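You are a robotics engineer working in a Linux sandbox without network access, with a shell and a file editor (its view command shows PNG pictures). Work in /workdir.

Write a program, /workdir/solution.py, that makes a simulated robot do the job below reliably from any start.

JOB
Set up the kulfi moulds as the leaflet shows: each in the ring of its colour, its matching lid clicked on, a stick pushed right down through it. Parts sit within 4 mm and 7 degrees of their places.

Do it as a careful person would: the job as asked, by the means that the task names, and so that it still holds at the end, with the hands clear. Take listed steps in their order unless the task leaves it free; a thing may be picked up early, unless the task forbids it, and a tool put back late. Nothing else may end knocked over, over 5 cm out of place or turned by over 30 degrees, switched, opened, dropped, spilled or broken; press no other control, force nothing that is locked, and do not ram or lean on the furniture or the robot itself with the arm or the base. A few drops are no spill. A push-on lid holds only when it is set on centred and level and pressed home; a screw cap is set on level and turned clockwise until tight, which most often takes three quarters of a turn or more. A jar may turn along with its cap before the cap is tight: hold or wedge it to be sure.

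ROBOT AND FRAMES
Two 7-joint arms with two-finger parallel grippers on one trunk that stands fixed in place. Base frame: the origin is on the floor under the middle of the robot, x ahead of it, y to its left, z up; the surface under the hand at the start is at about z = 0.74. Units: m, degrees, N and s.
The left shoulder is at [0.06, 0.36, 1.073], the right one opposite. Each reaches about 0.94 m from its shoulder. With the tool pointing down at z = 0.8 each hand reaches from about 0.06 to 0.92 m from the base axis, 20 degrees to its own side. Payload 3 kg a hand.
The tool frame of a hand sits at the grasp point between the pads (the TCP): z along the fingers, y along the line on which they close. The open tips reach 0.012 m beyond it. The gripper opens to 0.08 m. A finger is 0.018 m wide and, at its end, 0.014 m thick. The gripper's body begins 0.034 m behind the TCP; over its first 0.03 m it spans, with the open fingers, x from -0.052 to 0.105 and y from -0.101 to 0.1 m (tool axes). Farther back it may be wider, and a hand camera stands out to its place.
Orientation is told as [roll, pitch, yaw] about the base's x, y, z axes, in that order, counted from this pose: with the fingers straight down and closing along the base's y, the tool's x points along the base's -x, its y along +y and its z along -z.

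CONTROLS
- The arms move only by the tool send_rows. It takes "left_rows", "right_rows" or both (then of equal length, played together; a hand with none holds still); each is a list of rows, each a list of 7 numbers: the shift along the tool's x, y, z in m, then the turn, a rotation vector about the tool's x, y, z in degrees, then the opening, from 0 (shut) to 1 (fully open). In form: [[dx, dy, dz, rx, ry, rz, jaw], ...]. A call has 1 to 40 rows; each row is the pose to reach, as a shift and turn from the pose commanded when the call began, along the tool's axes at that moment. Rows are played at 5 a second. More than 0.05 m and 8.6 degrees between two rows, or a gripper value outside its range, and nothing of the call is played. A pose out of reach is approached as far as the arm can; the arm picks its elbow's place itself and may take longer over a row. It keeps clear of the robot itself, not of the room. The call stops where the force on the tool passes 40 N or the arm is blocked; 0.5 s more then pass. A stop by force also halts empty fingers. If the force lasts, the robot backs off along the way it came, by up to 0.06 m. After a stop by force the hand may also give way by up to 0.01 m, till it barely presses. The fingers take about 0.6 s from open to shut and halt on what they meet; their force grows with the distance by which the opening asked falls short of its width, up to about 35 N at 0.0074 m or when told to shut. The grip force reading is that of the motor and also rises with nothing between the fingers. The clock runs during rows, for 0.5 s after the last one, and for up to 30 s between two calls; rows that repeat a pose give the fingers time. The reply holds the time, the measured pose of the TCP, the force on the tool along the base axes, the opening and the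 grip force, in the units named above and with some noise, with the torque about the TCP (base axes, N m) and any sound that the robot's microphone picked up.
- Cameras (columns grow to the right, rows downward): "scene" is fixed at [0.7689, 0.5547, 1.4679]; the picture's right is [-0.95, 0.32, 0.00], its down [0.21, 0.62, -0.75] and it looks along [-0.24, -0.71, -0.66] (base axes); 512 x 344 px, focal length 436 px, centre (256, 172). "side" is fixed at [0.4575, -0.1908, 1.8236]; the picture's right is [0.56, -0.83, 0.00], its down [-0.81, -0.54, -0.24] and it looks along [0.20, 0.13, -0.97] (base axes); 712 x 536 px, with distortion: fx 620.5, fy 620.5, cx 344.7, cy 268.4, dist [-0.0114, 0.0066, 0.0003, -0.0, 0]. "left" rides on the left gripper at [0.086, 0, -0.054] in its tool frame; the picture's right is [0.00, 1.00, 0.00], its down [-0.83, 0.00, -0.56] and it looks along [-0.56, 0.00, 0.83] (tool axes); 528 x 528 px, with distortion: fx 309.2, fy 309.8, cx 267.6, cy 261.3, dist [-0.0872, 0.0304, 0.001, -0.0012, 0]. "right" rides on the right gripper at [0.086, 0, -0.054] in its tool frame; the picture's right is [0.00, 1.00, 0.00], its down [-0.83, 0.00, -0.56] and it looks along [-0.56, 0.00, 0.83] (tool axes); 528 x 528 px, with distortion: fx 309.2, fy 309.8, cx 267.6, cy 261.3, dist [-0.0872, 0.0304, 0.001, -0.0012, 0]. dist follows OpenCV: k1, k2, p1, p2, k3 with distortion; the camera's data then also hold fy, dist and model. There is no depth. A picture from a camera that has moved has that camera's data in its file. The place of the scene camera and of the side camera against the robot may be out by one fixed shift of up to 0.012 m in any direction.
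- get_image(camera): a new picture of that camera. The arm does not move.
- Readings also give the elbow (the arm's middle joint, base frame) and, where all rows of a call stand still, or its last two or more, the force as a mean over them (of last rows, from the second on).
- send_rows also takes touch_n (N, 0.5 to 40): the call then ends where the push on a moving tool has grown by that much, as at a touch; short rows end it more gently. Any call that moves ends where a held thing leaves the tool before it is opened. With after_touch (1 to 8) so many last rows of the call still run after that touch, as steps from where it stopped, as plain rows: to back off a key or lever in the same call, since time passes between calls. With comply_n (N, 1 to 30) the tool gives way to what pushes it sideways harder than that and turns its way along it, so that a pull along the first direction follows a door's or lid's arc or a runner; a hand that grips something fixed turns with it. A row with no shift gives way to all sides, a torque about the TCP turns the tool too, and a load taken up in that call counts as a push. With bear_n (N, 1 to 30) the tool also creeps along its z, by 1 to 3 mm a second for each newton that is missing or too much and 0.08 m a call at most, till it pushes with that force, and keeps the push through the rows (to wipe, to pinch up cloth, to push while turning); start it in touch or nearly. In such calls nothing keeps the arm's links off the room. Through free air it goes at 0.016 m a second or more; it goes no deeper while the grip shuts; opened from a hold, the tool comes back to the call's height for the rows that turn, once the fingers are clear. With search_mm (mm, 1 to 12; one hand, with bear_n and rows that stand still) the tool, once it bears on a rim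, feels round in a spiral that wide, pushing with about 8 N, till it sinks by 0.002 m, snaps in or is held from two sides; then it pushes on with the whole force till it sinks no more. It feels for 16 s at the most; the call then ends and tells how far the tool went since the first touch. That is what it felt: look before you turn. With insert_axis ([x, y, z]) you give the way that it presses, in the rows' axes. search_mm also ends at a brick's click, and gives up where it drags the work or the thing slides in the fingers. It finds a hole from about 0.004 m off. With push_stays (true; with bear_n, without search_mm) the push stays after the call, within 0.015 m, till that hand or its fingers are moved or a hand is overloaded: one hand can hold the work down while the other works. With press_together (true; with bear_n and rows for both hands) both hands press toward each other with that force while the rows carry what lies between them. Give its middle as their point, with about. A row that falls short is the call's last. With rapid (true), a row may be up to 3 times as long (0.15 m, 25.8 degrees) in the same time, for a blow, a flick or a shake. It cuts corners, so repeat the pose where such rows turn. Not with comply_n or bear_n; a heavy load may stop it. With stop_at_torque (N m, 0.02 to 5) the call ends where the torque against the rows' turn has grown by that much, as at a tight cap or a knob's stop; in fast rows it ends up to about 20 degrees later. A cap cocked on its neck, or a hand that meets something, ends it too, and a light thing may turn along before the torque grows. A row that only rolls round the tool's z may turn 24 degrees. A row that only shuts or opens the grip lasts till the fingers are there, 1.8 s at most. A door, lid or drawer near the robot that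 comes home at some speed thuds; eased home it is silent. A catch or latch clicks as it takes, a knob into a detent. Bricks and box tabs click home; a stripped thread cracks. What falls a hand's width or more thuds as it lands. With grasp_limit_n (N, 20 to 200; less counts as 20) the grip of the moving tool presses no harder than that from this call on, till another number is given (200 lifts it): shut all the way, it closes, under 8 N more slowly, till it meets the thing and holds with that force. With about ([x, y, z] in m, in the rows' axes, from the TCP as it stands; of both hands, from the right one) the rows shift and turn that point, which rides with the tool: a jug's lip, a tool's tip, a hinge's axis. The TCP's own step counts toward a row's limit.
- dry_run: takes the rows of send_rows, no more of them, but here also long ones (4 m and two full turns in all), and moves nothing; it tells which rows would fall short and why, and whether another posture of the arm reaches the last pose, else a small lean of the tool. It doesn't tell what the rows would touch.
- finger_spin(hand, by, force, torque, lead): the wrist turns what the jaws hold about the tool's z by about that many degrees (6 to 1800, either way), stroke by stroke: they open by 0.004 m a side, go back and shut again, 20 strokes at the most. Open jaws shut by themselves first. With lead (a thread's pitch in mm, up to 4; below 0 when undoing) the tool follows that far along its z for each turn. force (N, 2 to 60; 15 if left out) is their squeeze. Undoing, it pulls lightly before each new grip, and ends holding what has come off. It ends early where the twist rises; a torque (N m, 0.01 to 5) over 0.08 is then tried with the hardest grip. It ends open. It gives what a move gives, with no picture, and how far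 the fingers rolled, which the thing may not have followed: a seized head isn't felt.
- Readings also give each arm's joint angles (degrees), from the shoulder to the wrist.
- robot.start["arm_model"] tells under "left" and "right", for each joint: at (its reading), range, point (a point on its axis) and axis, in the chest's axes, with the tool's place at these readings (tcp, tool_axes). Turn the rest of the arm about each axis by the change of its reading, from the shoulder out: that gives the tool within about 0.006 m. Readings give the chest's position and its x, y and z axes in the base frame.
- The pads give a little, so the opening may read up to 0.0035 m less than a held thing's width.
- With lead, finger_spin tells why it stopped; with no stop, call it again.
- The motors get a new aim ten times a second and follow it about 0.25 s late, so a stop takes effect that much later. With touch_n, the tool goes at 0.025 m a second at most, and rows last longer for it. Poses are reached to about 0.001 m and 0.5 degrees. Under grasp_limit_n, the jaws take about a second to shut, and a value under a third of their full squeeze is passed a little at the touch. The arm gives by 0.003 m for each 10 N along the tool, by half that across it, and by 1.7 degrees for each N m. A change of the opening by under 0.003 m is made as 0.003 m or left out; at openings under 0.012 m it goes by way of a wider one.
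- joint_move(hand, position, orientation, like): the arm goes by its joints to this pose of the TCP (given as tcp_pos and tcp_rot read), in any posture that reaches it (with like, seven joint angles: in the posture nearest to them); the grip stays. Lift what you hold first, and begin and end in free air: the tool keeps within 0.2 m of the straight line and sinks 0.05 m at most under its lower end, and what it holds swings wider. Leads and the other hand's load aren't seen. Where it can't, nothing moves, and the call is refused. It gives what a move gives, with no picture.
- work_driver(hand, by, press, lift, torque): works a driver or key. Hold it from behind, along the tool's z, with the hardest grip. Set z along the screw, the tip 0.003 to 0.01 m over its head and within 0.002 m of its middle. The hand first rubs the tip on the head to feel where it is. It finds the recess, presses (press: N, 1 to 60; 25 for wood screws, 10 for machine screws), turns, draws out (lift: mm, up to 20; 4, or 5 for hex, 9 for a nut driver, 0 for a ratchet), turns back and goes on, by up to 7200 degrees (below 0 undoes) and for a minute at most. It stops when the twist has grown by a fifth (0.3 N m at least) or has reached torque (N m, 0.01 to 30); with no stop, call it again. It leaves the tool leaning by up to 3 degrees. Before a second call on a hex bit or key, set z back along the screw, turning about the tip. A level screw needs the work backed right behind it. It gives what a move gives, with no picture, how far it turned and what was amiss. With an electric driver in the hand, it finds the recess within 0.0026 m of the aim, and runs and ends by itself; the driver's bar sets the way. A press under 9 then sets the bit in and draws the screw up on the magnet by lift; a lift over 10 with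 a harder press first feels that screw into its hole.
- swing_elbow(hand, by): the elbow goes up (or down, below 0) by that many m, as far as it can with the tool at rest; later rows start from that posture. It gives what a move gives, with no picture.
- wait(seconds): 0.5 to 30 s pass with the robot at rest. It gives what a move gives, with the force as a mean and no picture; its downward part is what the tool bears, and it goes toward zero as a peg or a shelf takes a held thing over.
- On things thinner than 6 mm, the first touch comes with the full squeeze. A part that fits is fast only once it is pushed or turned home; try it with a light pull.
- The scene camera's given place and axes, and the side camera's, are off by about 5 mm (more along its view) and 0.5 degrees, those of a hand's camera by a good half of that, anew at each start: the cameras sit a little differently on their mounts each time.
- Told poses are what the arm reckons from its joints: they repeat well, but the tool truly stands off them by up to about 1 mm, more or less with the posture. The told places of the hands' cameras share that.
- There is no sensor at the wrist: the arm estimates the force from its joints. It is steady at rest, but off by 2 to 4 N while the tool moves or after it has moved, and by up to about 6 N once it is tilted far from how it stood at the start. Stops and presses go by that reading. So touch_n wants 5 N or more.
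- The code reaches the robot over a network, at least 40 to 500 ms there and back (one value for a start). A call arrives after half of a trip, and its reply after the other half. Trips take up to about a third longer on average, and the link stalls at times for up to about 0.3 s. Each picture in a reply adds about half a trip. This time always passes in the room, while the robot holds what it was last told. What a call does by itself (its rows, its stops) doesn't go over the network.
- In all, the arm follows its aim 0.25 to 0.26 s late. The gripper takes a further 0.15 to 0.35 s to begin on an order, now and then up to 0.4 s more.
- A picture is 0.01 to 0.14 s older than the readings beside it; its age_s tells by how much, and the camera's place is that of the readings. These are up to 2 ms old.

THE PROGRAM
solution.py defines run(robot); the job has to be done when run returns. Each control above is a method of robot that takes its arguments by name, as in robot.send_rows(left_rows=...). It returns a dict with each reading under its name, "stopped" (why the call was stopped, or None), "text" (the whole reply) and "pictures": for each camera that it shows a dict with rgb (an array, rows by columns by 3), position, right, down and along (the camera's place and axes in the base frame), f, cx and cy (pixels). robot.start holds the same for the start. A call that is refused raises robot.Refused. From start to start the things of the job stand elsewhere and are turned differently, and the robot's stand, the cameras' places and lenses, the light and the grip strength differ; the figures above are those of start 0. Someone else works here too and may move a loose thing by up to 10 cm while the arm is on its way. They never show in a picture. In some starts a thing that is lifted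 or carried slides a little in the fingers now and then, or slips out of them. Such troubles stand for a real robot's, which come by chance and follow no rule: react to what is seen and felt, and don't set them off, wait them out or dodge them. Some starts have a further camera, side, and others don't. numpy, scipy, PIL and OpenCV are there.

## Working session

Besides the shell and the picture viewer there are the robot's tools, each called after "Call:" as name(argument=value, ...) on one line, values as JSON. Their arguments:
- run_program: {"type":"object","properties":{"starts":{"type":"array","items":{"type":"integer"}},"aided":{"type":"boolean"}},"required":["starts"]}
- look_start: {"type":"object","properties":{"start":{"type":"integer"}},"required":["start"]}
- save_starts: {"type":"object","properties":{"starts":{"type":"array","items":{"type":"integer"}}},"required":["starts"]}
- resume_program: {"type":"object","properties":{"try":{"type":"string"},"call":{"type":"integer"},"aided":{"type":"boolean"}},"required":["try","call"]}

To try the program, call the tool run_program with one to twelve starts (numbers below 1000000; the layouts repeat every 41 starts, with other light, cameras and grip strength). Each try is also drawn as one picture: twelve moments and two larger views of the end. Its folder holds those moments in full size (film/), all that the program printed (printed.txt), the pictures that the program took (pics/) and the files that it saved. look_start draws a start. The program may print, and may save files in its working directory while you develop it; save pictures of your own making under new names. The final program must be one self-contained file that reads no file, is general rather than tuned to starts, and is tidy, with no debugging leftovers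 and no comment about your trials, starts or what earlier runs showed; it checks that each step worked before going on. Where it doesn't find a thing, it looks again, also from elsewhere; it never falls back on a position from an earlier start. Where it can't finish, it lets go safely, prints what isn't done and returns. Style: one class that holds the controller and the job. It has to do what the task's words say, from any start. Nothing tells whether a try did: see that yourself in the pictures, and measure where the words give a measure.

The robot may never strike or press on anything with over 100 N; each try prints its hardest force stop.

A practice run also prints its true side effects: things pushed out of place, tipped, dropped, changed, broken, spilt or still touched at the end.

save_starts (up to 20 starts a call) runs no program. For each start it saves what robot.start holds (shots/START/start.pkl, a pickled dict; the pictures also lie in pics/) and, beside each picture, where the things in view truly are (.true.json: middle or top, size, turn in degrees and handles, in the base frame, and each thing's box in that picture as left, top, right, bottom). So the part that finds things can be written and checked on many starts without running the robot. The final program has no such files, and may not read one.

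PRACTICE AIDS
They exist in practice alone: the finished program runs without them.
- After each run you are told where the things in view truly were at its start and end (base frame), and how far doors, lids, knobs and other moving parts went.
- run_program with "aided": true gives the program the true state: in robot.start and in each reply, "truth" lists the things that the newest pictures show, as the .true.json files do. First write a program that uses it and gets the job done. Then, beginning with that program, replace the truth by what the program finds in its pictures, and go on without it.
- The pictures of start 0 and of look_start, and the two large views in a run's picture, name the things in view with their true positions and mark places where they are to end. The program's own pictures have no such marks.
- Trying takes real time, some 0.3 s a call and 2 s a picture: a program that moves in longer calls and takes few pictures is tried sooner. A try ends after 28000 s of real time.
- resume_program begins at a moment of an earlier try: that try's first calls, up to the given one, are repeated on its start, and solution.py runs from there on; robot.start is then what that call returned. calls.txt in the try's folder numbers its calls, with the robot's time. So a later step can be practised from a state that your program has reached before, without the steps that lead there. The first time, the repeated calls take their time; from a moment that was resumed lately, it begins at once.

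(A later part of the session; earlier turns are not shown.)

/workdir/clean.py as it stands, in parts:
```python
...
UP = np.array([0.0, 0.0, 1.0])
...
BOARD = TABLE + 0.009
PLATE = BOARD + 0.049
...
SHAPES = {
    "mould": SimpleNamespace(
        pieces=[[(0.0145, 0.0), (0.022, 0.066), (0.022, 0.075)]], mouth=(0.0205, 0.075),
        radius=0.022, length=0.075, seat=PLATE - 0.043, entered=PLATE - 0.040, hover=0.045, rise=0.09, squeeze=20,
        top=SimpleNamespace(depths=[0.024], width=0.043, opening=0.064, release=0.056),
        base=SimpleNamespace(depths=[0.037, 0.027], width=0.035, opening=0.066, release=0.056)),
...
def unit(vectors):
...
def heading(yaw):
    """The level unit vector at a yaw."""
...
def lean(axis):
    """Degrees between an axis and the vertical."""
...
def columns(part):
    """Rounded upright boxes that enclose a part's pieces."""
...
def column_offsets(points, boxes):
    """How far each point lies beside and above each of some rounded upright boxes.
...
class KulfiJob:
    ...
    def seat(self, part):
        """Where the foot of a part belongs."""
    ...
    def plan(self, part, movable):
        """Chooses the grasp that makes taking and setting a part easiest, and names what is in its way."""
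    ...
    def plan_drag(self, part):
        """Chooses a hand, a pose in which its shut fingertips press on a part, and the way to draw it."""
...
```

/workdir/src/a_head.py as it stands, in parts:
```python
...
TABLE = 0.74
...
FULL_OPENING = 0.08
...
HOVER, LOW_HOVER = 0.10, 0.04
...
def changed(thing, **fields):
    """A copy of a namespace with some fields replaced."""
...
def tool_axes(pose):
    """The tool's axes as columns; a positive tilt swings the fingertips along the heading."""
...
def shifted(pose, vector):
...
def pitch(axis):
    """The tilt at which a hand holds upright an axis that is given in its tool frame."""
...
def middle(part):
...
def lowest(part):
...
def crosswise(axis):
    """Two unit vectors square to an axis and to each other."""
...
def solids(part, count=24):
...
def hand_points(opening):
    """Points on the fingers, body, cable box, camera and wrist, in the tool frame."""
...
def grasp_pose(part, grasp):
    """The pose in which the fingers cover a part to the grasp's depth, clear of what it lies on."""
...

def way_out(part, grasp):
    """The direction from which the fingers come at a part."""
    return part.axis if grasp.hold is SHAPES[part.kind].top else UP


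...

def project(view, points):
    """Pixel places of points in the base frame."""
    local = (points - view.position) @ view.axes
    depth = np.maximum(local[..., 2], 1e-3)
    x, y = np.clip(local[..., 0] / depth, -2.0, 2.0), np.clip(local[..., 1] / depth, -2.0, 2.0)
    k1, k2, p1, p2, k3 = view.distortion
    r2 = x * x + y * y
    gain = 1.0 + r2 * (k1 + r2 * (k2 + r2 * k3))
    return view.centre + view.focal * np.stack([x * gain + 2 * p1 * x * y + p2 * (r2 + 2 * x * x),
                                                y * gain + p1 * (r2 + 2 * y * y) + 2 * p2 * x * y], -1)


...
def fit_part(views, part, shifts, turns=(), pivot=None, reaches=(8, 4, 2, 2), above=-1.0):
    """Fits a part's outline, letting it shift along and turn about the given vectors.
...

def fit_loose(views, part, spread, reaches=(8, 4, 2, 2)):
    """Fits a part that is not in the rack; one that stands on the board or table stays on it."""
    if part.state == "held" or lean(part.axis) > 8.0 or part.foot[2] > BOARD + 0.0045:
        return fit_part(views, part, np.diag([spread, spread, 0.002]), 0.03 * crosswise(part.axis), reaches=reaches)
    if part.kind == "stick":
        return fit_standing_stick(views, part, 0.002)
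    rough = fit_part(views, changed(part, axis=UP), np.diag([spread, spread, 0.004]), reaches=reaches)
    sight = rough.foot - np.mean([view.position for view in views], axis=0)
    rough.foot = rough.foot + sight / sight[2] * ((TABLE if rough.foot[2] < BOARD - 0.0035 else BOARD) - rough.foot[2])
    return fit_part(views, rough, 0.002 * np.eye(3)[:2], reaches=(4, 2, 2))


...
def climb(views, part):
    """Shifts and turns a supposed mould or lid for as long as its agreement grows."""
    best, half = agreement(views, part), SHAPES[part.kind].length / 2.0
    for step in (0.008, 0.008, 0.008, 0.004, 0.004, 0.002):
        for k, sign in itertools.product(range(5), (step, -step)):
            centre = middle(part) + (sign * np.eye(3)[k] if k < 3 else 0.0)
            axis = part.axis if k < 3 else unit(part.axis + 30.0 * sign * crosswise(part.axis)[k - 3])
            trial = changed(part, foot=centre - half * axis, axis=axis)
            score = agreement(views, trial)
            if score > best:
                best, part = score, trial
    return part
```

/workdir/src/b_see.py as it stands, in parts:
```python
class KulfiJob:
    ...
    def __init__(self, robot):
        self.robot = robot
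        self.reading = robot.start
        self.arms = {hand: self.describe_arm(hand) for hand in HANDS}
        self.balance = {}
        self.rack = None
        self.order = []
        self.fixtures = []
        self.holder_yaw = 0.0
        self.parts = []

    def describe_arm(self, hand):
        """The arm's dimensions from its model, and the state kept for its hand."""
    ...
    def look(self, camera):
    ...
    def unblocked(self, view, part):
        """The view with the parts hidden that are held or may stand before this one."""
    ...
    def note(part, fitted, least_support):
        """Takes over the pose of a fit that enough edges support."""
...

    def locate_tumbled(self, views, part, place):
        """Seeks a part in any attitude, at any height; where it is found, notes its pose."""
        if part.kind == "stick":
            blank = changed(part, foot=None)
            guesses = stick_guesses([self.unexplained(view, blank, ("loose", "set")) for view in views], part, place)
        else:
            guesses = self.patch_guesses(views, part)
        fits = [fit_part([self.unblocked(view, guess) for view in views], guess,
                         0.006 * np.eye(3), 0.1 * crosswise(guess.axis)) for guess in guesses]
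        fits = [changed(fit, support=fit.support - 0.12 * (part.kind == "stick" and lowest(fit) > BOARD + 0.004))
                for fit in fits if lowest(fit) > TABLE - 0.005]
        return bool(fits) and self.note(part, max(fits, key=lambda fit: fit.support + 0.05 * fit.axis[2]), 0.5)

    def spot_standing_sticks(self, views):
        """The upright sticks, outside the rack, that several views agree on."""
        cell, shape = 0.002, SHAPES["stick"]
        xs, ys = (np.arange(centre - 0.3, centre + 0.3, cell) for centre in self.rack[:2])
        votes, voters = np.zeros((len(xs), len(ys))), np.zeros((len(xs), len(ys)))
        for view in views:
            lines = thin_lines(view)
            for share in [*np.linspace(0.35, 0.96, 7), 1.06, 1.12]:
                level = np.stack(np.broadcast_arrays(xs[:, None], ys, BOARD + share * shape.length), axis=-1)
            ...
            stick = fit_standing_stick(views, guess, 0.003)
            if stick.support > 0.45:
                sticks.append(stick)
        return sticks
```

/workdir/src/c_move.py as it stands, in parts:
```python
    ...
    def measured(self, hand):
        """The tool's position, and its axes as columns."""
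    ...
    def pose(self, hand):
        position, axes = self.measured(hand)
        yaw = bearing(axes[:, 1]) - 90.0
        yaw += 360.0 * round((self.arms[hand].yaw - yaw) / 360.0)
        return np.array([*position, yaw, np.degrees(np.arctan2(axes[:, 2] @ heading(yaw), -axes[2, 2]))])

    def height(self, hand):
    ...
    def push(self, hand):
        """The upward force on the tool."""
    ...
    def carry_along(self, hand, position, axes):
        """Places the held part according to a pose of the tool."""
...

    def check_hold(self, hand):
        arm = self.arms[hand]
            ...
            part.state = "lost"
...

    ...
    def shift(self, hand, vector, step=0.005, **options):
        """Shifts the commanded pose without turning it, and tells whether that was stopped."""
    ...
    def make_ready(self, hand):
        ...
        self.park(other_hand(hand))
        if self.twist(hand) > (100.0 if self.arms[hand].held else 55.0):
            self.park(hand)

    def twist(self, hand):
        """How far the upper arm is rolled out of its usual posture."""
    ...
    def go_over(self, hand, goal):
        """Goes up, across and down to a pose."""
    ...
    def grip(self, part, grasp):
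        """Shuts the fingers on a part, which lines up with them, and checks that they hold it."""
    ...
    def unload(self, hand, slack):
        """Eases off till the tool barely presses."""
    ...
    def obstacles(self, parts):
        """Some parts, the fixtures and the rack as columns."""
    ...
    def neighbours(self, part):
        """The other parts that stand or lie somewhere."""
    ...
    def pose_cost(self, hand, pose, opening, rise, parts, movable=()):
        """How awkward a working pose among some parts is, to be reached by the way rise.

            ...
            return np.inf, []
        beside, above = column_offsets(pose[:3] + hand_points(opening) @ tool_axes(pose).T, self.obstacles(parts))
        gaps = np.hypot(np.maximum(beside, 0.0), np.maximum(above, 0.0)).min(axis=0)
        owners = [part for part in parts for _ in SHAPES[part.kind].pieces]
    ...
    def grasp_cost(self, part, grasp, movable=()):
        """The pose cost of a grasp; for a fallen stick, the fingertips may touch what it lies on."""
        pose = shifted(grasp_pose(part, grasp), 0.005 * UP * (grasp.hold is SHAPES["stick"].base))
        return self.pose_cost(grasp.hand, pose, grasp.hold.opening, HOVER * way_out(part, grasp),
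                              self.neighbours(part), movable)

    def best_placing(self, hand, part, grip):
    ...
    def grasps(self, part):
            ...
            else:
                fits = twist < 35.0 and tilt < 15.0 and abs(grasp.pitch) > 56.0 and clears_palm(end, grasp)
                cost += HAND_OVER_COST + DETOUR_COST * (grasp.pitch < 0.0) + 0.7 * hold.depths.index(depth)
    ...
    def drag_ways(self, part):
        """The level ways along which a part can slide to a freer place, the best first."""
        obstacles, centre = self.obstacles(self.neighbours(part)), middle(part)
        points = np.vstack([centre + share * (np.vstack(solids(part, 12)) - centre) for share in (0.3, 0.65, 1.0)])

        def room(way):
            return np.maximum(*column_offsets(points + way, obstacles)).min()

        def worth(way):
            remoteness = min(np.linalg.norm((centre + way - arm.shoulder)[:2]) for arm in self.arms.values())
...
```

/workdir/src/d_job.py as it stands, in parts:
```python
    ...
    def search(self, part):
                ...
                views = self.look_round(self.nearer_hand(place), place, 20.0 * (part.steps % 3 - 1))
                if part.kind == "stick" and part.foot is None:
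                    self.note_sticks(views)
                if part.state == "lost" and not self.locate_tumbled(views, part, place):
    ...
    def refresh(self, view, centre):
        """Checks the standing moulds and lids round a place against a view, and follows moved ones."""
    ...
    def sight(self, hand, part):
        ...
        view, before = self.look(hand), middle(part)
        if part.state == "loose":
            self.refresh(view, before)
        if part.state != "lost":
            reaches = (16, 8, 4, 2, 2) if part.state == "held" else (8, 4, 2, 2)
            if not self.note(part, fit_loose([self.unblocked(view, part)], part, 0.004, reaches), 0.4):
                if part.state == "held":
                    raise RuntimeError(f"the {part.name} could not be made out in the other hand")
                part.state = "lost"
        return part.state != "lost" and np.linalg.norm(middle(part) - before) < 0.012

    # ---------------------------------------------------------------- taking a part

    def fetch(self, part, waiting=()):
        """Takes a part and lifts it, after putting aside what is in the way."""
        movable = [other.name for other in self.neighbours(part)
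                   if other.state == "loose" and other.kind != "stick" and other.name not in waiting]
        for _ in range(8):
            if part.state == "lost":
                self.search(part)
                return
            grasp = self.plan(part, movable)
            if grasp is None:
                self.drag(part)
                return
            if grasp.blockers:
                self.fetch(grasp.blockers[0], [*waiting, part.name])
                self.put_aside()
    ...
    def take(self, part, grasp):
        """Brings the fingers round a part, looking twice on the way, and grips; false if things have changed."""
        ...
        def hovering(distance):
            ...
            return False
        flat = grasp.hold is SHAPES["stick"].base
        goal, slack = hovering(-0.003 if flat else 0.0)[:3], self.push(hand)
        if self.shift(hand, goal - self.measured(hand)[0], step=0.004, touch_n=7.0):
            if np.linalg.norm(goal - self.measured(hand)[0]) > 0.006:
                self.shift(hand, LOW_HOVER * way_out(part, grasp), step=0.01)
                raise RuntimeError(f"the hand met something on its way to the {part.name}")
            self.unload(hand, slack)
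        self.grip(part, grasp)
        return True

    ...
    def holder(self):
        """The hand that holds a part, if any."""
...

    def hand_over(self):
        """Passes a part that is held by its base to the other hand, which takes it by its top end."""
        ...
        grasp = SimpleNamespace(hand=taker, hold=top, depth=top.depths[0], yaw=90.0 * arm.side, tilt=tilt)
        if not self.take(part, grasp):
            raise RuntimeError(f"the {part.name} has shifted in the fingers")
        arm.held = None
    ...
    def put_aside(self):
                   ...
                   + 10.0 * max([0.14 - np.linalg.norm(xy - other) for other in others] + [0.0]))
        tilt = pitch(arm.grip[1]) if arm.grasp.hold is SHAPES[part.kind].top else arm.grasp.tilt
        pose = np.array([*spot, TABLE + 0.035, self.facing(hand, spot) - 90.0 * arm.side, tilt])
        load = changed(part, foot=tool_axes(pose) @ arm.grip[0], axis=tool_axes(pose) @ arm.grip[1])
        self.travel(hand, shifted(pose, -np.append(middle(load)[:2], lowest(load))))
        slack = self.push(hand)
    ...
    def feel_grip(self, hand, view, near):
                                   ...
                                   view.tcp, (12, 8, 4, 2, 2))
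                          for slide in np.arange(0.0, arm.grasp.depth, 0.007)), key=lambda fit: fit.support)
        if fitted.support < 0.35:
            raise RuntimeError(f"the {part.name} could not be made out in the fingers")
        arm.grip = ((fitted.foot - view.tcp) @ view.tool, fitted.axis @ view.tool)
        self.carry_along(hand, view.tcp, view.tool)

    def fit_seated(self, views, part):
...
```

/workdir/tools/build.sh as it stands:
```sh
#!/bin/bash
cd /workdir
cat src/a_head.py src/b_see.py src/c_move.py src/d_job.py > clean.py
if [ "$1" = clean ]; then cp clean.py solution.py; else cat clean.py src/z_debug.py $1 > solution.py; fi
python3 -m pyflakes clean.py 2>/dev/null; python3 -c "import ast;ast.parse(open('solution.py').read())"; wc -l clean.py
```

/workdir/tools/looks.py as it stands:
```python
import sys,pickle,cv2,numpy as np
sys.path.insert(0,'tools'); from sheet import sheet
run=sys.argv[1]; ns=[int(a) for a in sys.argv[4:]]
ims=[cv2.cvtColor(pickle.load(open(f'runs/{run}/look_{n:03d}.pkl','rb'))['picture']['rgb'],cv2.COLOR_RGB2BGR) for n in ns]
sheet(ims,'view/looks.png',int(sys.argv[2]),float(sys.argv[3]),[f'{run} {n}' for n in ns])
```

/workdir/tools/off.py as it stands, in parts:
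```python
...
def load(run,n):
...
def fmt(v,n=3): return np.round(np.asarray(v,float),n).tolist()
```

View /workdir/view/looks.png

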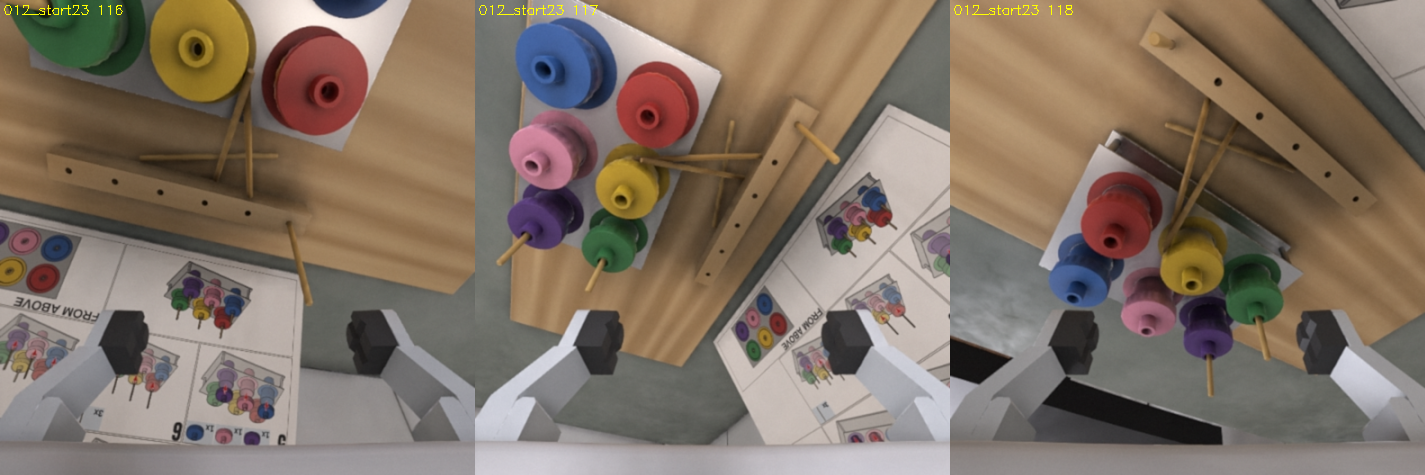

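```bash
cd /workdir; cat > tools/t_lean.py <<'EOF'
exec(open('/workdir/tools/off.py').read())
rng=np.random.default_rng(int(sys.argv[1])); ok=0; N=int(sys.argv[2])
runs=['011_start%d'%k for k in (10,11,12,13,14,18,19,20,21)]
for trial in range(N):
    run=runs[trial%len(runs)]
    job,v=load(run,11)
    for p in job.parts:
        if p.kind!='stick': p.foot,p.axis,p.state=job.seat(p),UP,'set'
    sticks=[p for p in job.parts if p.kind=='stick']; k=rng.integers(6); part=sticks[k]
    for p in sticks[:k]: p.foot,p.axis,p.state=job.seat(p),UP,'set'
    fx,fy=heading(job.rack[2]),heading(job.rack[2]+90); c=np.array([*job.rack[:2],0.0])
    hold=(np.array([*job.fixtures[0][:2],0])-c)@fx-0.014
    while True:
        d=hold-0.002 if rng.random()<0.7 else rng.uniform(0.1,hold)
        foot=c+fx*d+fy*rng.uniform(-0.1,0.1)+(BOARD+0.002)*UP
        az=np.radians(rng.normal(0,22)); run_=(d-0.071)/np.cos(az)
        ax=unit((-fx*np.cos(az)+fy*np.sin(az))*run_+(PLATE+0.003-foot[2])*UP)
        part.foot,part.axis=foot,ax
        pts=np.linspace(foot,foot+0.125*ax,30)
        moulds=[col for p in job.parts if p.kind=='mould' for col in columns(p)]
        if np.maximum(*column_offsets(pts,moulds)).min()>0.001 and abs((foot+ax*run_/np.linalg.norm(ax[:2])-c)@fy)<0.105: break
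    out=[]; t=time.time()
    for stage in (0,1):
        for i in range(3):
            g=job.plan(part,[])
            if g: out.append('%s %s yaw %.0f tilt %.0f pitch %.0f depth %.3f%s'%('top' if g.hold is SHAPES['stick'].top else 'base',g.hand[0],g.yaw,g.tilt,g.pitch,g.depth,' rev'*g.reverse)); break
            dd=job.plan_drag(part)
            if dd is None: out.append('stuck'); break
            part.foot=part.foot+dd[2]; out.append('drag %s'%(fmt(dd[2][:2],2)))
        if g: ok+=1; break
        for p in sticks[k+1:]: p.foot,p.axis,p.state=job.seat(p),UP,'set'
    print(run[4:],k,'rack',fmt(job.rack[:2],2),'d %.3f y %.2f lean %.0f az %.0f'%(d,(foot-c)@fy,lean(ax),np.degrees(az)),out,'%.0fs'%(time.time()-t),flush=True)
print('ok',ok,'of',N)
EOF
bash tools/build.sh clean; python3 tools/t_lean.py 0 27; python3 - <<'EOF'
import pickle
s=pickle.load(open('/workdir/shots/0/start.pkl','rb'))
print(s['arm_model']['left']['range'], s['arm_model']['right']['range'])
EOF
```

```text
1657 clean.py
start10 5 rack [0.67, -0.06] d 0.132 y -0.08 lean 54 az 29 ['base r yaw 181 tilt 14 pitch 64 depth 0.070'] 1s
start11 3 rack [0.62, -0.01] d 0.108 y 0.08 lean 38 az 14 ['base l yaw 26 tilt 0 pitch 149 depth 0.025 rev'] 2s
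start12 4 rack [0.67, -0.06] d 0.133 y -0.09 lean 52 az -10 ['base r yaw 180 tilt 14 pitch 65 depth 0.070'] 1s
start13 2 rack [0.67, -0.01] d 0.133 y -0.08 lean 51 az -11 ['base r yaw 181 tilt 14 pitch 65 depth 0.070'] 1s
start14 5 rack [0.62, 0.04] d 0.104 y 0.05 lean 35 az -17 ['base l yaw -104 tilt 7 pitch 206 depth 0.025 rev'] 2s
start18 1 rack [0.62, -0.01] d 0.105 y 0.09 lean 35 az 4 ['base l yaw 37 tilt 0 pitch 152 depth 0.025 rev'] 2s
start19 2 rack [0.62, -0.06] d 0.133 y -0.05 lean 52 az 11 ['base r yaw 179 tilt 14 pitch 65 depth 0.070'] 1s
start20 4 rack [0.61, 0.04] d 0.109 y 0.01 lean 39 az 19 ['drag [-0.03, 0.01]', 'drag [0.03, -0.01]', 'drag [-0.03, 0.01]', 'drag [0.03, -0.01]', 'drag [-0.03, 0.01]', 'drag [0.03, -0.01]'] 26s
start21 0 rack [0.62, -0.16] d 0.133 y 0.05 lean 63 az -50 ['drag [0.0, -0.03]', 'drag [-0.0, 0.03]', 'drag [0.0, -0.03]', 'base r yaw 10 tilt -21 pitch 103 depth 0.070 rev'] 10s
start10 5 rack [0.67, -0.06] d 0.119 y -0.05 lean 48 az -31 ['stuck', 'stuck'] 6s
start11 1 rack [0.62, -0.01] d 0.133 y 0.01 lean 53 az -23 ['base r yaw 183 tilt 14 pitch 66 depth 0.070'] 1s
start12 5 rack [0.67, -0.06] d 0.133 y -0.04 lean 52 az 8 ['base r yaw 182 tilt 14 pitch 65 depth 0.070'] 1s
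start13 2 rack [0.67, -0.01] d 0.133 y -0.01 lean 64 az -53 ['drag [-0.07, -0.13]', 'base r yaw 53 tilt 0 pitch 116 depth 0.070 rev'] 3s
start14 4 rack [0.62, 0.04] d 0.133 y 0.08 lean 52 az 11 ['base l yaw 28 tilt 0 pitch 136 depth 0.040 rev'] 1s
start18 4 rack [0.62, -0.01] d 0.134 y 0.05 lean 57 az 36 ['base l yaw -186 tilt 14 pitch 67 depth 0.070'] 1s
start19 3 rack [0.62, -0.06] d 0.133 y 0.05 lean 51 az -10 ['base r yaw 181 tilt 14 pitch 65 depth 0.070'] 1s
start20 4 rack [0.61, 0.04] d 0.134 y 0.05 lean 55 az 30 ['base l yaw -180 tilt 14 pitch 66 depth 0.070'] 1s
start21 2 rack [0.62, -0.16] d 0.133 y 0.07 lean 53 az -17 ['drag [0.03, -0.0]', 'base r yaw 18 tilt 7 pitch 134 depth 0.040 rev'] 4s
start10 3 rack [0.67, -0.06] d 0.131 y -0.07 lean 51 az -12 ['drag [-0.02, -0.03]', 'base r yaw 52 tilt 0 pitch 137 depth 0.025 rev'] 4s
start11 5 rack [0.62, -0.01] d 0.133 y -0.07 lean 52 az 15 ['base r yaw 175 tilt 14 pitch 66 depth 0.070'] 1s
start12 2 rack [0.67, -0.06] d 0.133 y 0.02 lean 56 az -32 ['base r yaw 2 tilt -7 pitch 121 depth 0.070 rev'] 1s
start13 1 rack [0.67, -0.01] d 0.128 y -0.00 lean 51 az -25 ['drag [0.03, -0.01]', 'base r yaw 25 tilt 0 pitch 129 depth 0.025 rev'] 3s
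start14 2 rack [0.62, 0.04] d 0.113 y -0.03 lean 57 az 56 ['drag [0.01, -0.03]', 'base l yaw -196 tilt 14 pitch 63 depth 0.070'] 5s
start18 3 rack [0.62, -0.01] d 0.112 y 0.06 lean 40 az -18 ['drag [-0.06, -0.02]', 'drag [0.02, 0.02]', 'drag [-0.03, -0.01]', 'drag [0.03, 0.01]', 'drag [-0.03, -0.01]', 'drag [0.03, 0.01]'] 26s
start19 2 rack [0.62, -0.06] d 0.133 y 0.01 lean 53 az -23 ['base r yaw 184 tilt 14 pitch 66 depth 0.070'] 1s
start20 2 rack [0.61, 0.04] d 0.105 y 0.04 lean 36 az -18 ['base l yaw 58 tilt -14 pitch 137 depth 0.025 rev'] 2s
start21 0 rack [0.62, -0.16] d 0.133 y 0.05 lean 52 az -16 ['base r yaw 177 tilt 14 pitch 65 depth 0.070'] 1s
ok 24 of 27
[[-164.0, 164.0], [-99.0, 99.0], [-164.0, 164.0], [6.0, 174.0], [-164.0, 164.0], [-33.0, 179.0], [-209.0, 119.0]] [[-164.0, 164.0], [-99.0, 99.0], [-164.0, 164.0], [6.0, 174.0], [-164.0, 164.0], [-33.0, 179.0], [-209.0, 119.0]]
```

```bash
cd /workdir; python3 - <<'EOF'
import pickle,glob
prev=None
for f in sorted(glob.glob('runs/012_start22/look_*.pkl')):
    d=pickle.load(open(f,'rb'))
    t=[(t['name'],t['centre'],t['tilt']) for t in d['truth'] or [] if t['name'].startswith('yellow')]
    if t and t!=prev and int(f[-7:-4])>95: print(f[-7:-4],t); prev=t
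EOF
```

```text
096 [('yellow mould', [0.65, 0.04, 0.792], 0), ('yellow mould lid', [0.65, 0.04, 0.834], 0)]
120 [('yellow mould', [0.65, 0.041, 0.795], 13), ('yellow mould lid', [0.648, 0.032, 0.835], 13)]
136 [('yellow mould', [0.65, 0.041, 0.795], 13), ('yellow mould lid', [0.648, 0.033, 0.835], 13)]
579 [('yellow mould', [0.65, 0.041, 0.795], 12), ('yellow mould lid', [0.648, 0.033, 0.835], 12)]
581 [('yellow mould', [0.65, 0.041, 0.795], 13), ('yellow mould lid', [0.648, 0.033, 0.835], 13)]
```

```bash
cd /workdir; python3 tools/looks.py 012_start22 3 0.9 117 118 119 120 121 122; grep -n "look 11[5-9]\|look 12[0-2]\|SETBACK\|PLAN" runs/012_start22/log.txt | awk -F: '$1>520 && $1<640' | cut -c1-150
```

```text
549:PLAN red ring's stick right top depth 0.027 yaw 40 tilt 7 pitch 7   0.3s
562: 812.2 SETBACK the red ring's stick slipped out of the fingers
564: 815.4  look 115 right
566: 819.6  look 116 right
568: 823.7  look 117 right
570:PLAN red ring's stick left BASE depth 0.07 yaw -166 tilt 14 pitch 64   1.0s
575: 837.5  look 118 left
578: 840.4  look 119 left
588: 860.4  look 120 right
591: 863.3  look 121 right
601: 882.8  look 122 right
623: 907.4 SETBACK the red ring's stick is not surely home
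634:PLAN purple ring's stick left top depth 0.027 yaw -50 tilt 0 pitch -0   0.1s
```

View /workdir/view/looks.png

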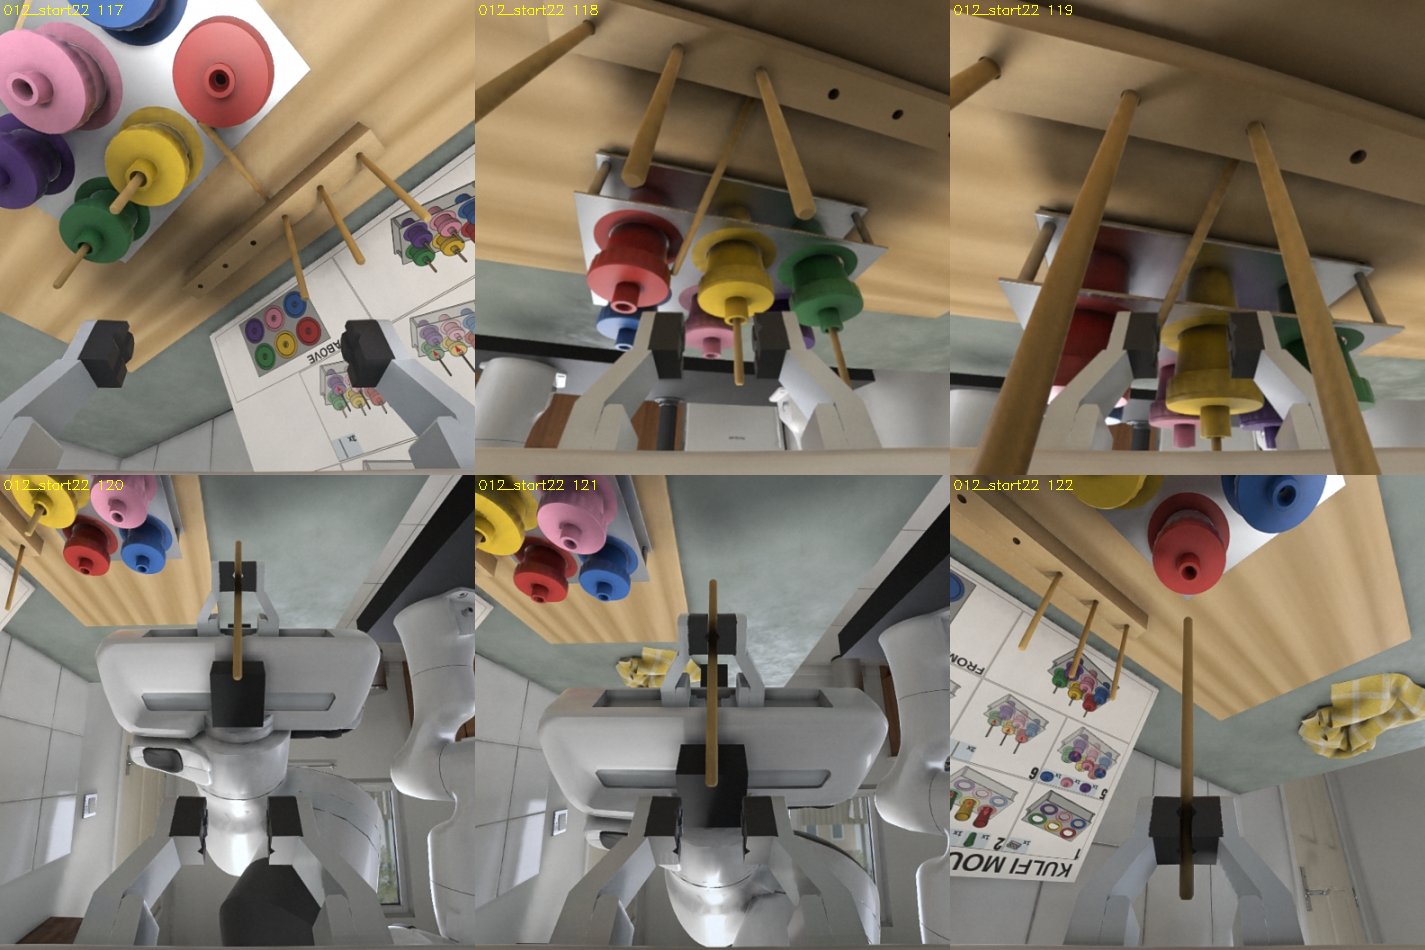

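```bash
cd /workdir; cat tools/t_stick.py; grep -h "SEARCHED.*stick" runs/011_start17/log.txt runs/012_start22/log.txt | sed "s/ring's //" | cut -c1-140 | head -40
```

```text
exec(open('/workdir/tools/off.py').read())
import re
cases=[]
for run in sorted(sum([glob.glob('runs/'+p) for p in sys.argv[1].split(',')],[])):
    L=[l for l in open(run+'/log.txt').read().split('\n') if ' send' not in l]
    for i,l in enumerate(L):
        if l.startswith('SEARCHED') and 'stick' in l:
            j=i-1; ns=[]
            while ' look ' in L[j]: ns.insert(0,int(L[j].split()[2])); j-=1
            ns=ns[len(ns)%3:]
            for k in range(0,len(ns),3): cases.append((run[5:],ns[k:k+3],' '.join(l.split()[1:4])))
for run,ns,name in cases[int(sys.argv[2]) if len(sys.argv)>2 else 0:int(sys.argv[3]) if len(sys.argv)>3 else 999]:
    job,views=loadmany(run,ns); part=[p for p in job.parts if p.name==name][0]
    place=np.mean([v.position[:2] for v in views],0)
    tr=[t for v in views for t in v.truth if t['name']=='bamboo stick' and t['tilt']>5]
    t0=time.time(); blank=changed(part,foot=None)
    G=list(stick_guesses([job.unexplained(v,blank,('loose','set')) for v in views],part,place))
    print(run,ns,'place',fmt(place,2),'true',tr[0]['centre'] if tr else None,tr[0]['tilt'] if tr else '')
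    for g in G:
        f=fit_part([job.unblocked(v,g) for v in views],g,0.006*np.eye(3),0.1*crosswise(g.axis))
        ok=tr and np.linalg.norm(middle(f)-tr[0]['centre'])<0.008
        print('    ','TRUE ' if ok else '     ',fmt(middle(g)),'->',fmt(middle(f)),'lean %.0f az %.0f support %.2f low %.4f'%(lean(f.axis),bearing(f.axis),f.support,lowest(f)))
SEARCHED purple stick loose [0.519, -0.2032, 0.7436] lean 90 az -90 err [-91.0, -117.2, -55.4] true tilt 90 33s
SEARCHED red stick loose [0.7049, 0.0684, 0.7877] lean 54 az 164 err [0.9, 0.4, 0.7] true tilt 55 11s
SEARCHED blue stick loose [0.6921, 0.1624, 0.7435] lean 90 az -27 err [0.1, -1.6, -7.5] true tilt 90 11s
SEARCHED blue stick loose [0.692, 0.1613, 0.7431] lean 89 az 153 err [-0.0, -2.7, -7.9] true tilt 90 13s
SEARCHED blue stick loose [0.6927, 0.1618, 0.7531] lean 89 az 153 err [1.7, -0.2, 2.1] true tilt 90 13s
SEARCHED blue stick loose [0.6924, 0.1619, 0.7525] lean 89 az 153 err [1.4, -0.1, 1.5] true tilt 90 13s
SEARCHED blue stick loose [0.6977, 0.1595, 0.7525] lean 89 az 154 err [5.7, -2.5, 1.5] true tilt 90 13s
SEARCHED blue stick loose [0.6927, 0.1618, 0.7521] lean 90 az 154 err [0.7, -0.2, 1.1] true tilt 90 13s
SEARCHED blue stick loose [0.6927, 0.1619, 0.7535] lean 91 az -26 err [0.7, -0.1, 2.5] true tilt 90 20s
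SEARCHED blue stick loose [0.6927, 0.1619, 0.7529] lean 91 az -26 err [0.7, -0.1, 1.9] true tilt 90 13s
SEARCHED blue stick loose [0.697, 0.1692, 0.753] lean 89 az 157 err [1.0, -0.8, 2.0] true tilt 90 12s
SEARCHED blue stick loose [0.6967, 0.1695, 0.7529] lean 89 az 157 err [0.7, -0.5, 1.9] true tilt 90 13s
SEARCHED blue stick loose [0.6969, 0.1696, 0.7524] lean 91 az -23 err [0.9, -0.4, 1.4] true tilt 90 14s
SEARCHED blue stick loose [0.6969, 0.1694, 0.7524] lean 90 az 157 err [0.9, -0.6, 1.4] true tilt 90 13s
SEARCHED yellow stick loose [0.6969, 0.1695, 0.7523] lean 89 az 157 err [0.9, -0.5, 1.3] true tilt 90 68s
SEARCHED blue stick lost [0.5787, -0.3176, 0.7447] lean 88 az -178 err [-4.3, -288.6, -75.3] true tilt 0 181s
SEARCHED blue stick loose [0.6888, 0.0781, 0.7526] lean 84 az -87 err [39.8, -28.9, -67.4] true tilt 4 106s
SEARCHED yellow stick loose [0.6967, 0.1698, 0.7529] lean 91 az -23 err [0.7, -0.2, 1.9] true tilt 90 13s
SEARCHED blue stick lost [0.6541, -0.3156, 0.7431] lean 89 az -179 err [4.1, -288.6, -76.9] true tilt 0 181s
SEARCHED blue stick loose [0.6891, 0.0833, 0.7861] lean 59 az -92 err [40.1, -23.7, -33.9] true tilt 4 107s
```

```bash
cd /workdir; cp -r src src_v2; python3 - <<'EOF'
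import re
def sub(path, old, new, count=1):
    s=open(path).read(); assert s.count(old)>=1, (path, old[:60]); assert count!=1 or s.count(old)==1, (path, old[:60], s.count(old))
    open(path,'w').write(s.replace(old,new))
A,B,C,D='src/a_head.py','src/b_see.py','src/c_move.py','src/d_job.py'

# geometry helpers
sub(A,'''def way_out(part, grasp):''','''def pinched(part, position, axes):
    """A part's foot and axis, in the tool frame, once the closing fingers have lined it up."""
    covered = (position - part.foot) @ part.axis
    nearest, axis = np.array([part.foot + covered * part.axis - position, part.axis]) @ axes * [1.0, 0.0, 1.0]
    return nearest - covered * unit(axis), unit(axis)


def carried(part, grip, position, axes):
    """A part as it lies in a tool with some pose."""
    return changed(part, foot=position + axes @ grip[0], axis=axes @ grip[1])


def way_out(part, grasp):''')
sub(A,'''def project(view, points):''','''def clearance(part, boxes, shift=0.0):
    """The gap between a shifted part and some columns, or less than zero by how deep it is in them."""
    centre, spokes = middle(part) + shift, np.vstack(solids(part, 12)) - middle(part)
    points = np.vstack([centre + share * spokes for share in np.linspace(0.1, 1.0, 7)])
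    return np.maximum(*column_offsets(points, boxes)).min()


def project(view, points):''')

# stick candidates
sub(B,'''        fits = [changed(fit, support=fit.support - 0.12 * (part.kind == "stick" and lowest(fit) > BOARD + 0.004))
                for fit in fits if lowest(fit) > TABLE - 0.005]
''','''        fits = [changed(fit, support=fit.support - self.doubt(fit)) for fit in fits if lowest(fit) > TABLE - 0.005]
''')
sub(B,'''    def locate_tumbled(self''','''    def doubt(self, part):
        """What speaks against a supposed stick: that it floats, or lies within the rack or a fixture."""
        if part.kind != "stick":
            return 0.0
        buried = np.maximum(*column_offsets(middle(part)[None], self.obstacles([]))).min() < -0.003
        return 0.12 * (lowest(part) > BOARD + 0.004) + 0.3 * buried

    def locate_tumbled(self''')
sub(B,'''            if stick.support > 0.45:
''','''            if stick.support > 0.45 and (not self.fixtures or clearance(stick, self.fixtures[:1]) < -0.004):
''')

# motion
sub(C,'''        if self.twist(hand) > (100.0 if self.arms[hand].held else 55.0):''','''        if self.twist(hand) > (70.0 if self.arms[hand].held else 55.0):''')
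sub(C,'''        position, axes = self.measured(hand)
        covered = (position - part.foot) @ part.axis
        nearest, axis = np.array([part.foot + covered * part.axis - position, part.axis]) @ axes * [1.0, 0.0, 1.0]
        arm.held, arm.grasp, arm.grip = part, grasp, (nearest - covered * unit(axis), unit(axis))
''','''        arm.held, arm.grasp, arm.grip = part, grasp, pinched(part, *self.measured(hand))
''')
sub(C,'''    def check_hold(self, hand):''','''    def note_grip(self, hand, part, position, axes):
        """Takes over how a held part was seen to lie, with the tool in some pose."""
        self.arms[hand].grip = ((part.foot - position) @ axes, part.axis @ axes)
        self.carry_along(hand, position, axes)

    def check_hold(self, hand):''')
sub(C,'''        beside, above = column_offsets(pose[:3] + hand_points(opening) @ tool_axes(pose).T, self.obstacles(parts))
''','''        points = pose[:3] + hand_points(opening) @ tool_axes(pose).T
        if points[hand_points(opening)[:, 2] < -0.04, 2].min() < BOARD + 0.008:
            return np.inf, []
        beside, above = column_offsets(points, self.obstacles(parts))
''')
sub(C,'''        """The pose cost of a grasp; for a fallen stick, the fingertips may touch what it lies on."""
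        pose = shifted(grasp_pose(part, grasp), 0.005 * UP * (grasp.hold is SHAPES["stick"].base))
        return self.pose_cost(grasp.hand, pose, grasp.hold.opening, HOVER * way_out(part, grasp),
                              self.neighbours(part), movable)
''','''        """The pose cost of a grasp, and for a fallen part that of swinging it into other things.

        For a fallen stick, the fingertips may touch what it lies on.
        """
        pose, parts = grasp_pose(part, grasp), self.neighbours(part)
        cost, blockers = self.pose_cost(grasp.hand, shifted(pose, 0.005 * UP * (grasp.hold is SHAPES["stick"].base)),
                                        grasp.hold.opening, HOVER * way_out(part, grasp), parts, movable)
        if cost < np.inf and grasp.hold is SHAPES[part.kind].base:
            tool = pose[:3], tool_axes(pose)
            others = self.obstacles([other for other in parts if all(other is not blocker for blocker in blockers)])
            squeeze = min(clearance(part, others), 0.002) - clearance(carried(part, pinched(part, *tool), *tool), others)
            cost += max(squeeze, 0.0) / 0.001 if squeeze < 0.005 else np.inf
        return cost, blockers
''')
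sub(C,'''                fits = twist < 35.0 and tilt < 15.0 and abs''','''                fits = twist < 35.0 and abs''')
sub(C,'''        obstacles, centre = self.obstacles(self.neighbours(part)), middle(part)
        points = np.vstack([centre + share * (np.vstack(solids(part, 12)) - centre) for share in (0.3, 0.65, 1.0)])

        def room(way):
            return np.maximum(*column_offsets(points + way, obstacles)).min()

''','''        centre = middle(part)
        room = functools.partial(clearance, part, self.obstacles(self.neighbours(part)))

''')

# job
sub(D,'''                if part.kind == "stick" and part.foot is None:
''','''                if part.kind == "stick":
''')
sub(D,'''        if part.state == "loose":
            self.refresh(view, before)
        if part.state != "lost":
            reaches = (16, 8, 4, 2, 2) if part.state == "held" else (8, 4, 2, 2)
            if not self.note(part, fit_loose([self.unblocked(view, part)], part, 0.004, reaches), 0.4):
                if part.state == "held":
                    raise RuntimeError(f"the {part.name} could not be made out in the other hand")
                part.state = "lost"
        return part.state != "lost" and np.linalg.norm(middle(part) - before) < 0.012
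''','''        if part.state == "held":
            self.sight_offered(part, [*self.side_views, view])
        else:
            self.refresh(view, before)
            least = 0.25 if part.kind == "stick" and lean(part.axis) > 80.0 else 0.4
            if part.state != "lost" and not self.note(part, fit_loose([self.unblocked(view, part)], part, 0.004), least):
                part.state = "lost"
        return part.state != "lost" and np.linalg.norm(middle(part) - before) < 0.012

    def sight_offered(self, part, views):
        """Measures how a part lies in one hand, from the other hand's views."""
        hand = self.holder()
        position, axes = self.measured(hand)
        shifts = [0.003 * axes[:, 0], 0.001 * axes[:, 1], 0.003 * axes[:, 2]]
        fitted = max((fit_part(views, changed(part, foot=part.foot + slide * part.axis), shifts,
                               [0.1 * axes[:, 1], 0.02 * np.cross(axes[:, 1], part.axis)], position, (16, 8, 4, 2, 2))
                      for slide in (0.0, 0.008, -0.008)), key=lambda fit: fit.support)
        if fitted.support < 0.35:
            raise RuntimeError(f"the {part.name} could not be made out in the other hand")
        self.note_grip(hand, fitted, position, axes)
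''')
sub(D,'''        flat = grasp.hold is SHAPES["stick"].base
        goal, slack = hovering(-0.003 if flat else 0.0)[:3], self.push(hand)
        if self.shift(hand, goal - self.measured(hand)[0], step=0.004, touch_n=7.0):
            if np.linalg.norm(goal - self.measured(hand)[0]) > 0.006:
                self.shift(hand, LOW_HOVER * way_out(part, grasp), step=0.01)
                raise RuntimeError(f"the hand met something on its way to the {part.name}")
            self.unload(hand, slack)
        self.grip(part, grasp)
''','''        flat = grasp.hold is SHAPES["stick"].base and lean(part.axis) > 80.0
        goal, slack = hovering(-0.004 * flat)[:3], self.push(hand)
        if self.shift(hand, goal - self.measured(hand)[0], step=0.002 if flat else 0.004, touch_n=7.0):
            short = self.measured(hand)[0] - hovering(0.0)[:3]
            if np.linalg.norm(short) > (0.012 if flat else 0.006):
                self.shift(hand, LOW_HOVER * way_out(part, grasp), step=0.01)
                raise RuntimeError(f"the hand met something on its way to the {part.name}")
            self.unload(hand, slack)
            if flat:
                part.foot = part.foot + short[2] * UP
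                self.shift(hand, -0.0015 * UP)
        self.grip(part, grasp)
''')
sub(D,'''        if not self.take(part, grasp):
            raise RuntimeError(f"the {part.name} has shifted''','''        self.side_views = [self.look_aslant(part, grasp)]
        self.sight_offered(part, self.side_views)
        if not self.take(part, grasp):
            raise RuntimeError(f"the {part.name} has shifted''')
sub(D,'''    def hand_over(self):''','''    def look_aslant(self, part, grasp):
        """Takes a picture of an offered part from beside the way on which the hand will come for it."""
        self.arms[grasp.hand].opening = FULL_OPENING
        yaw = grasp.yaw + 45.0 * self.arms[grasp.hand].side
        self.go_over(grasp.hand, np.array([*(middle(part) - 0.13 * heading(yaw) + 0.12 * UP), yaw, 28.0]))
        return self.look(grasp.hand)

    def hand_over(self):''')
sub(D,'''        tilt = pitch(arm.grip[1]) if arm.grasp.hold is SHAPES[part.kind].top else arm.grasp.tilt
''','''        upright = arm.grasp.hold is SHAPES[part.kind].top
        tilt = pitch(arm.grip[1]) + 30.0 * (part.kind == "stick") if upright else min(arm.grasp.tilt, 14.0)
''')
sub(D,'''        load = changed(part, foot=tool_axes(pose) @ arm.grip[0], axis=tool_axes(pose) @ arm.grip[1])
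''','''        load = carried(part, arm.grip, 0.0, tool_axes(pose))
''')
sub(D,'''for slide in np.arange(0.0, arm.grasp.depth, 0.007)), key''','''for slide in np.arange(-0.007, arm.grasp.depth, 0.007)), key''')
sub(D,'''        arm.grip = ((fitted.foot - view.tcp) @ view.tool, fitted.axis @ view.tool)
        self.carry_along(hand, view.tcp, view.tool)
''','''        self.note_grip(hand, fitted, view.tcp, view.tool)
''')
sub(A,'''def fit_loose(views, part, spread, reaches=(8, 4, 2, 2)):''','''def fit_loose(views, part, spread):''')
sub(A,'''    if part.state == "held" or lean(part.axis) > 8.0 or part.foot[2] > BOARD + 0.0045:
        return fit_part(views, part, np.diag([spread, spread, 0.002]), 0.03 * crosswise(part.axis), reaches=reaches)''','''    if lean(part.axis) > 8.0 or part.foot[2] > BOARD + 0.0045:
        return fit_part(views, part, np.diag([spread, spread, 0.002]), 0.03 * crosswise(part.axis))''')
sub(A,'''np.diag([spread, spread, 0.004]), reaches=reaches)''','''np.diag([spread, spread, 0.004]))''')
sub(B,'''        self.parts = []
''','''        self.parts = []
        self.side_views = []
''')
EOF
grep -n "HANDOVER" -A14 runs/012_start25/log.txt | grep -v "^--" | sed 's/F \[[^]]*\]//' | cut -c1-200 | head -34
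```

```text
163:HANDOVER
164- 193.8  send l 6 [0.8571, 0.224, 0.899] [24.8, 13.9]  w 0.0339 19.8 q [13.0, 54.0, -3.0, 64.0, -7.0, 51.0, 40.0] foot [0.833, 0.2129, 0.8933]   
165- 197.2  send l 14 [0.5373, 0.04, 0.9402] [-69.9, 44.1]  w 0.0333 17.2 q [-44.0, 39.0, 67.0, 140.0, -33.0, -4.0, -27.0] foot [0.5304, 0.0589, 0.9219]   
166- 198.6  send l 4 [0.4702, 0.0005, 0.9496] [-90.3, 50.8]  w 0.0333 17.6 q [-51.0, 58.0, 76.0, 142.0, -40.0, 8.0, -42.0] foot [0.4702, 0.0184, 0.9291]   
167- 201.6  send r 12 [0.4598, -0.1554, 1.0355] [77.0, 43.3]  w 0.0641 0.1 q [65.0, -30.0, -44.0, 156.0, 37.0, 25.0, -88.0]    
168- 202.8  send r 3 [0.4703, -0.1075, 1.0331] [90.2, 50.5]  w 0.0641 0.1 q [84.0, -26.0, -60.0, 147.0, 47.0, 34.0, -106.0]    
169- 202.8  look 40 right
170-SIGHT True support 0.71 red ring's mould held [0.4696, -0.0086, 0.9549] lean 44 az -90 err [-0.4, 7.4, -2.1] true tilt 45
171- 204.8  send r 6 [0.47, -0.055, 1.0026] [90.1, 50.5]  w 0.0641 0.0 q [102.0, -18.0, -72.0, 144.0, 62.0, 31.0, -114.0]    
172- 204.8  look 41 right
173-SIGHT None support 0.35 red ring's mould held [0.4699, -0.0106, 0.9539] lean 50 az -90 err [-0.1, 5.4, -3.1] true tilt 46
174- 204.8 SETBACK the red ring's mould could not be made out in the other hand
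175:HANDOVER
176- 208.4  send r 12 [0.4087, -0.3945, 1.0416] [12.5, 7.2]  w 0.0641 0.1 q [-4.0, -38.0, -3.0, 160.0, 1.0, 51.0, -19.0]    
177- 209.6  send r 3 [0.4004, -0.4494, 1.0504] [0.2, 0.2]  w 0.0641 0.0 q [-11.0, -34.0, -4.0, 155.0, -2.0, 59.0, -13.0]    
178- 209.6 PARKED right [102.0, -18.0, -72.0, 144.0, 62.0, 31.0, -114.0] -> [-11.0, -34.0, -4.0, 155.0, -2.0, 59.0, -13.0] [0.4004, -0.4494, 1.0504, 0.2003, 0.2]  
179- 210.6  send l 2 [0.4701, 0.0003, 0.9495] [-90.1, 50.5]  w 0.0333 16.8 q [-50.0, 57.0, 76.0, 142.0, -40.0, 8.0, -41.0] foot [0.4702, 0.0183, 0.9291]   
180- 213.6  send r 12 [0.4602, -0.1561, 1.0337] [77.1, 43.2]  w 0.0641 0.1 q [64.0, -29.0, -43.0, 156.0, 39.0, 26.0, -90.0]    
181- 214.8  send r 3 [0.4694, -0.108, 1.0337] [90.3, 50.8]  w 0.0641 0.1 q [81.0, -24.0, -59.0, 147.0, 49.0, 35.0, -107.0]    
182- 214.8  look 42 right
183-SIGHT True support 0.72 red ring's mould held [0.4697, -0.0092, 0.954] lean 44 az -90 err [-0.3, 6.8, -2.0] true tilt 46
184- 216.8  send r 6 [0.4694, -0.0561, 1.001] [89.7, 50.6]  w 0.0641 0.1 q [98.0, -15.0, -68.0, 144.0, 66.0, 33.0, -117.0]    
185- 216.8  look 43 right
186-SIGHT True support 0.51 red ring's mould held [0.4695, -0.0179, 0.9549] lean 49 az -91 err [-0.5, -1.9, -1.1] true tilt 46
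187-  CHANGED held [0.4701, 0.018, 0.929] -> red ring's mould held [0.4695, -0.0179, 0.9549] lean 49 az -91 err [-0.5, -1.9, -1.1] true tilt 46
188- 219.7  send r 11 [0.4696, -0.0372, 0.9728] [89.6, 50.6]  w 0.0641 0.1 q [108.0, 0.0, -78.0, 141.0, 82.0, 43.0, -126.0]  7.0  
189- 222.8  send r 5 [0.4696, -0.0373, 0.9729] [89.6, 50.6]  w 0.0397 20.9 q [108.0, 0.0, -78.0, 141.0, 82.0, 43.0, -126.0]    
312:HANDOVER
313- 381.0 DROPPED blue ring's mould [0.8086, 0.3728, 0.8276, 80.9, 0.0]
314- 384.8  send l 5 [0.8086, 0.3728, 0.8275] [80.9, 0.0]  w 0.0 19.7 q [8.0, 54.0, -13.0, 73.0, 13.0, 54.0, 74.0]    
315- 384.8 SETBACK the blue ring's mould slipped out of the fingers
316- 386.0  send l 3 [0.8089, 0.372, 0.8548] [80.9, 0.2]  w 0.08 0.0 q [9.0, 51.0, -14.0, 74.0, 13.0, 56.0, 74.0]    
317- 388.0  send l 7 [0.8229, 0.3947, 0.9384] [41.5, -0.5]  w 0.08 0.0 q [2.0, 49.0, -8.0, 64.0, 7.0, 67.0, 36.0]    
318- 388.0  look 65 left
```

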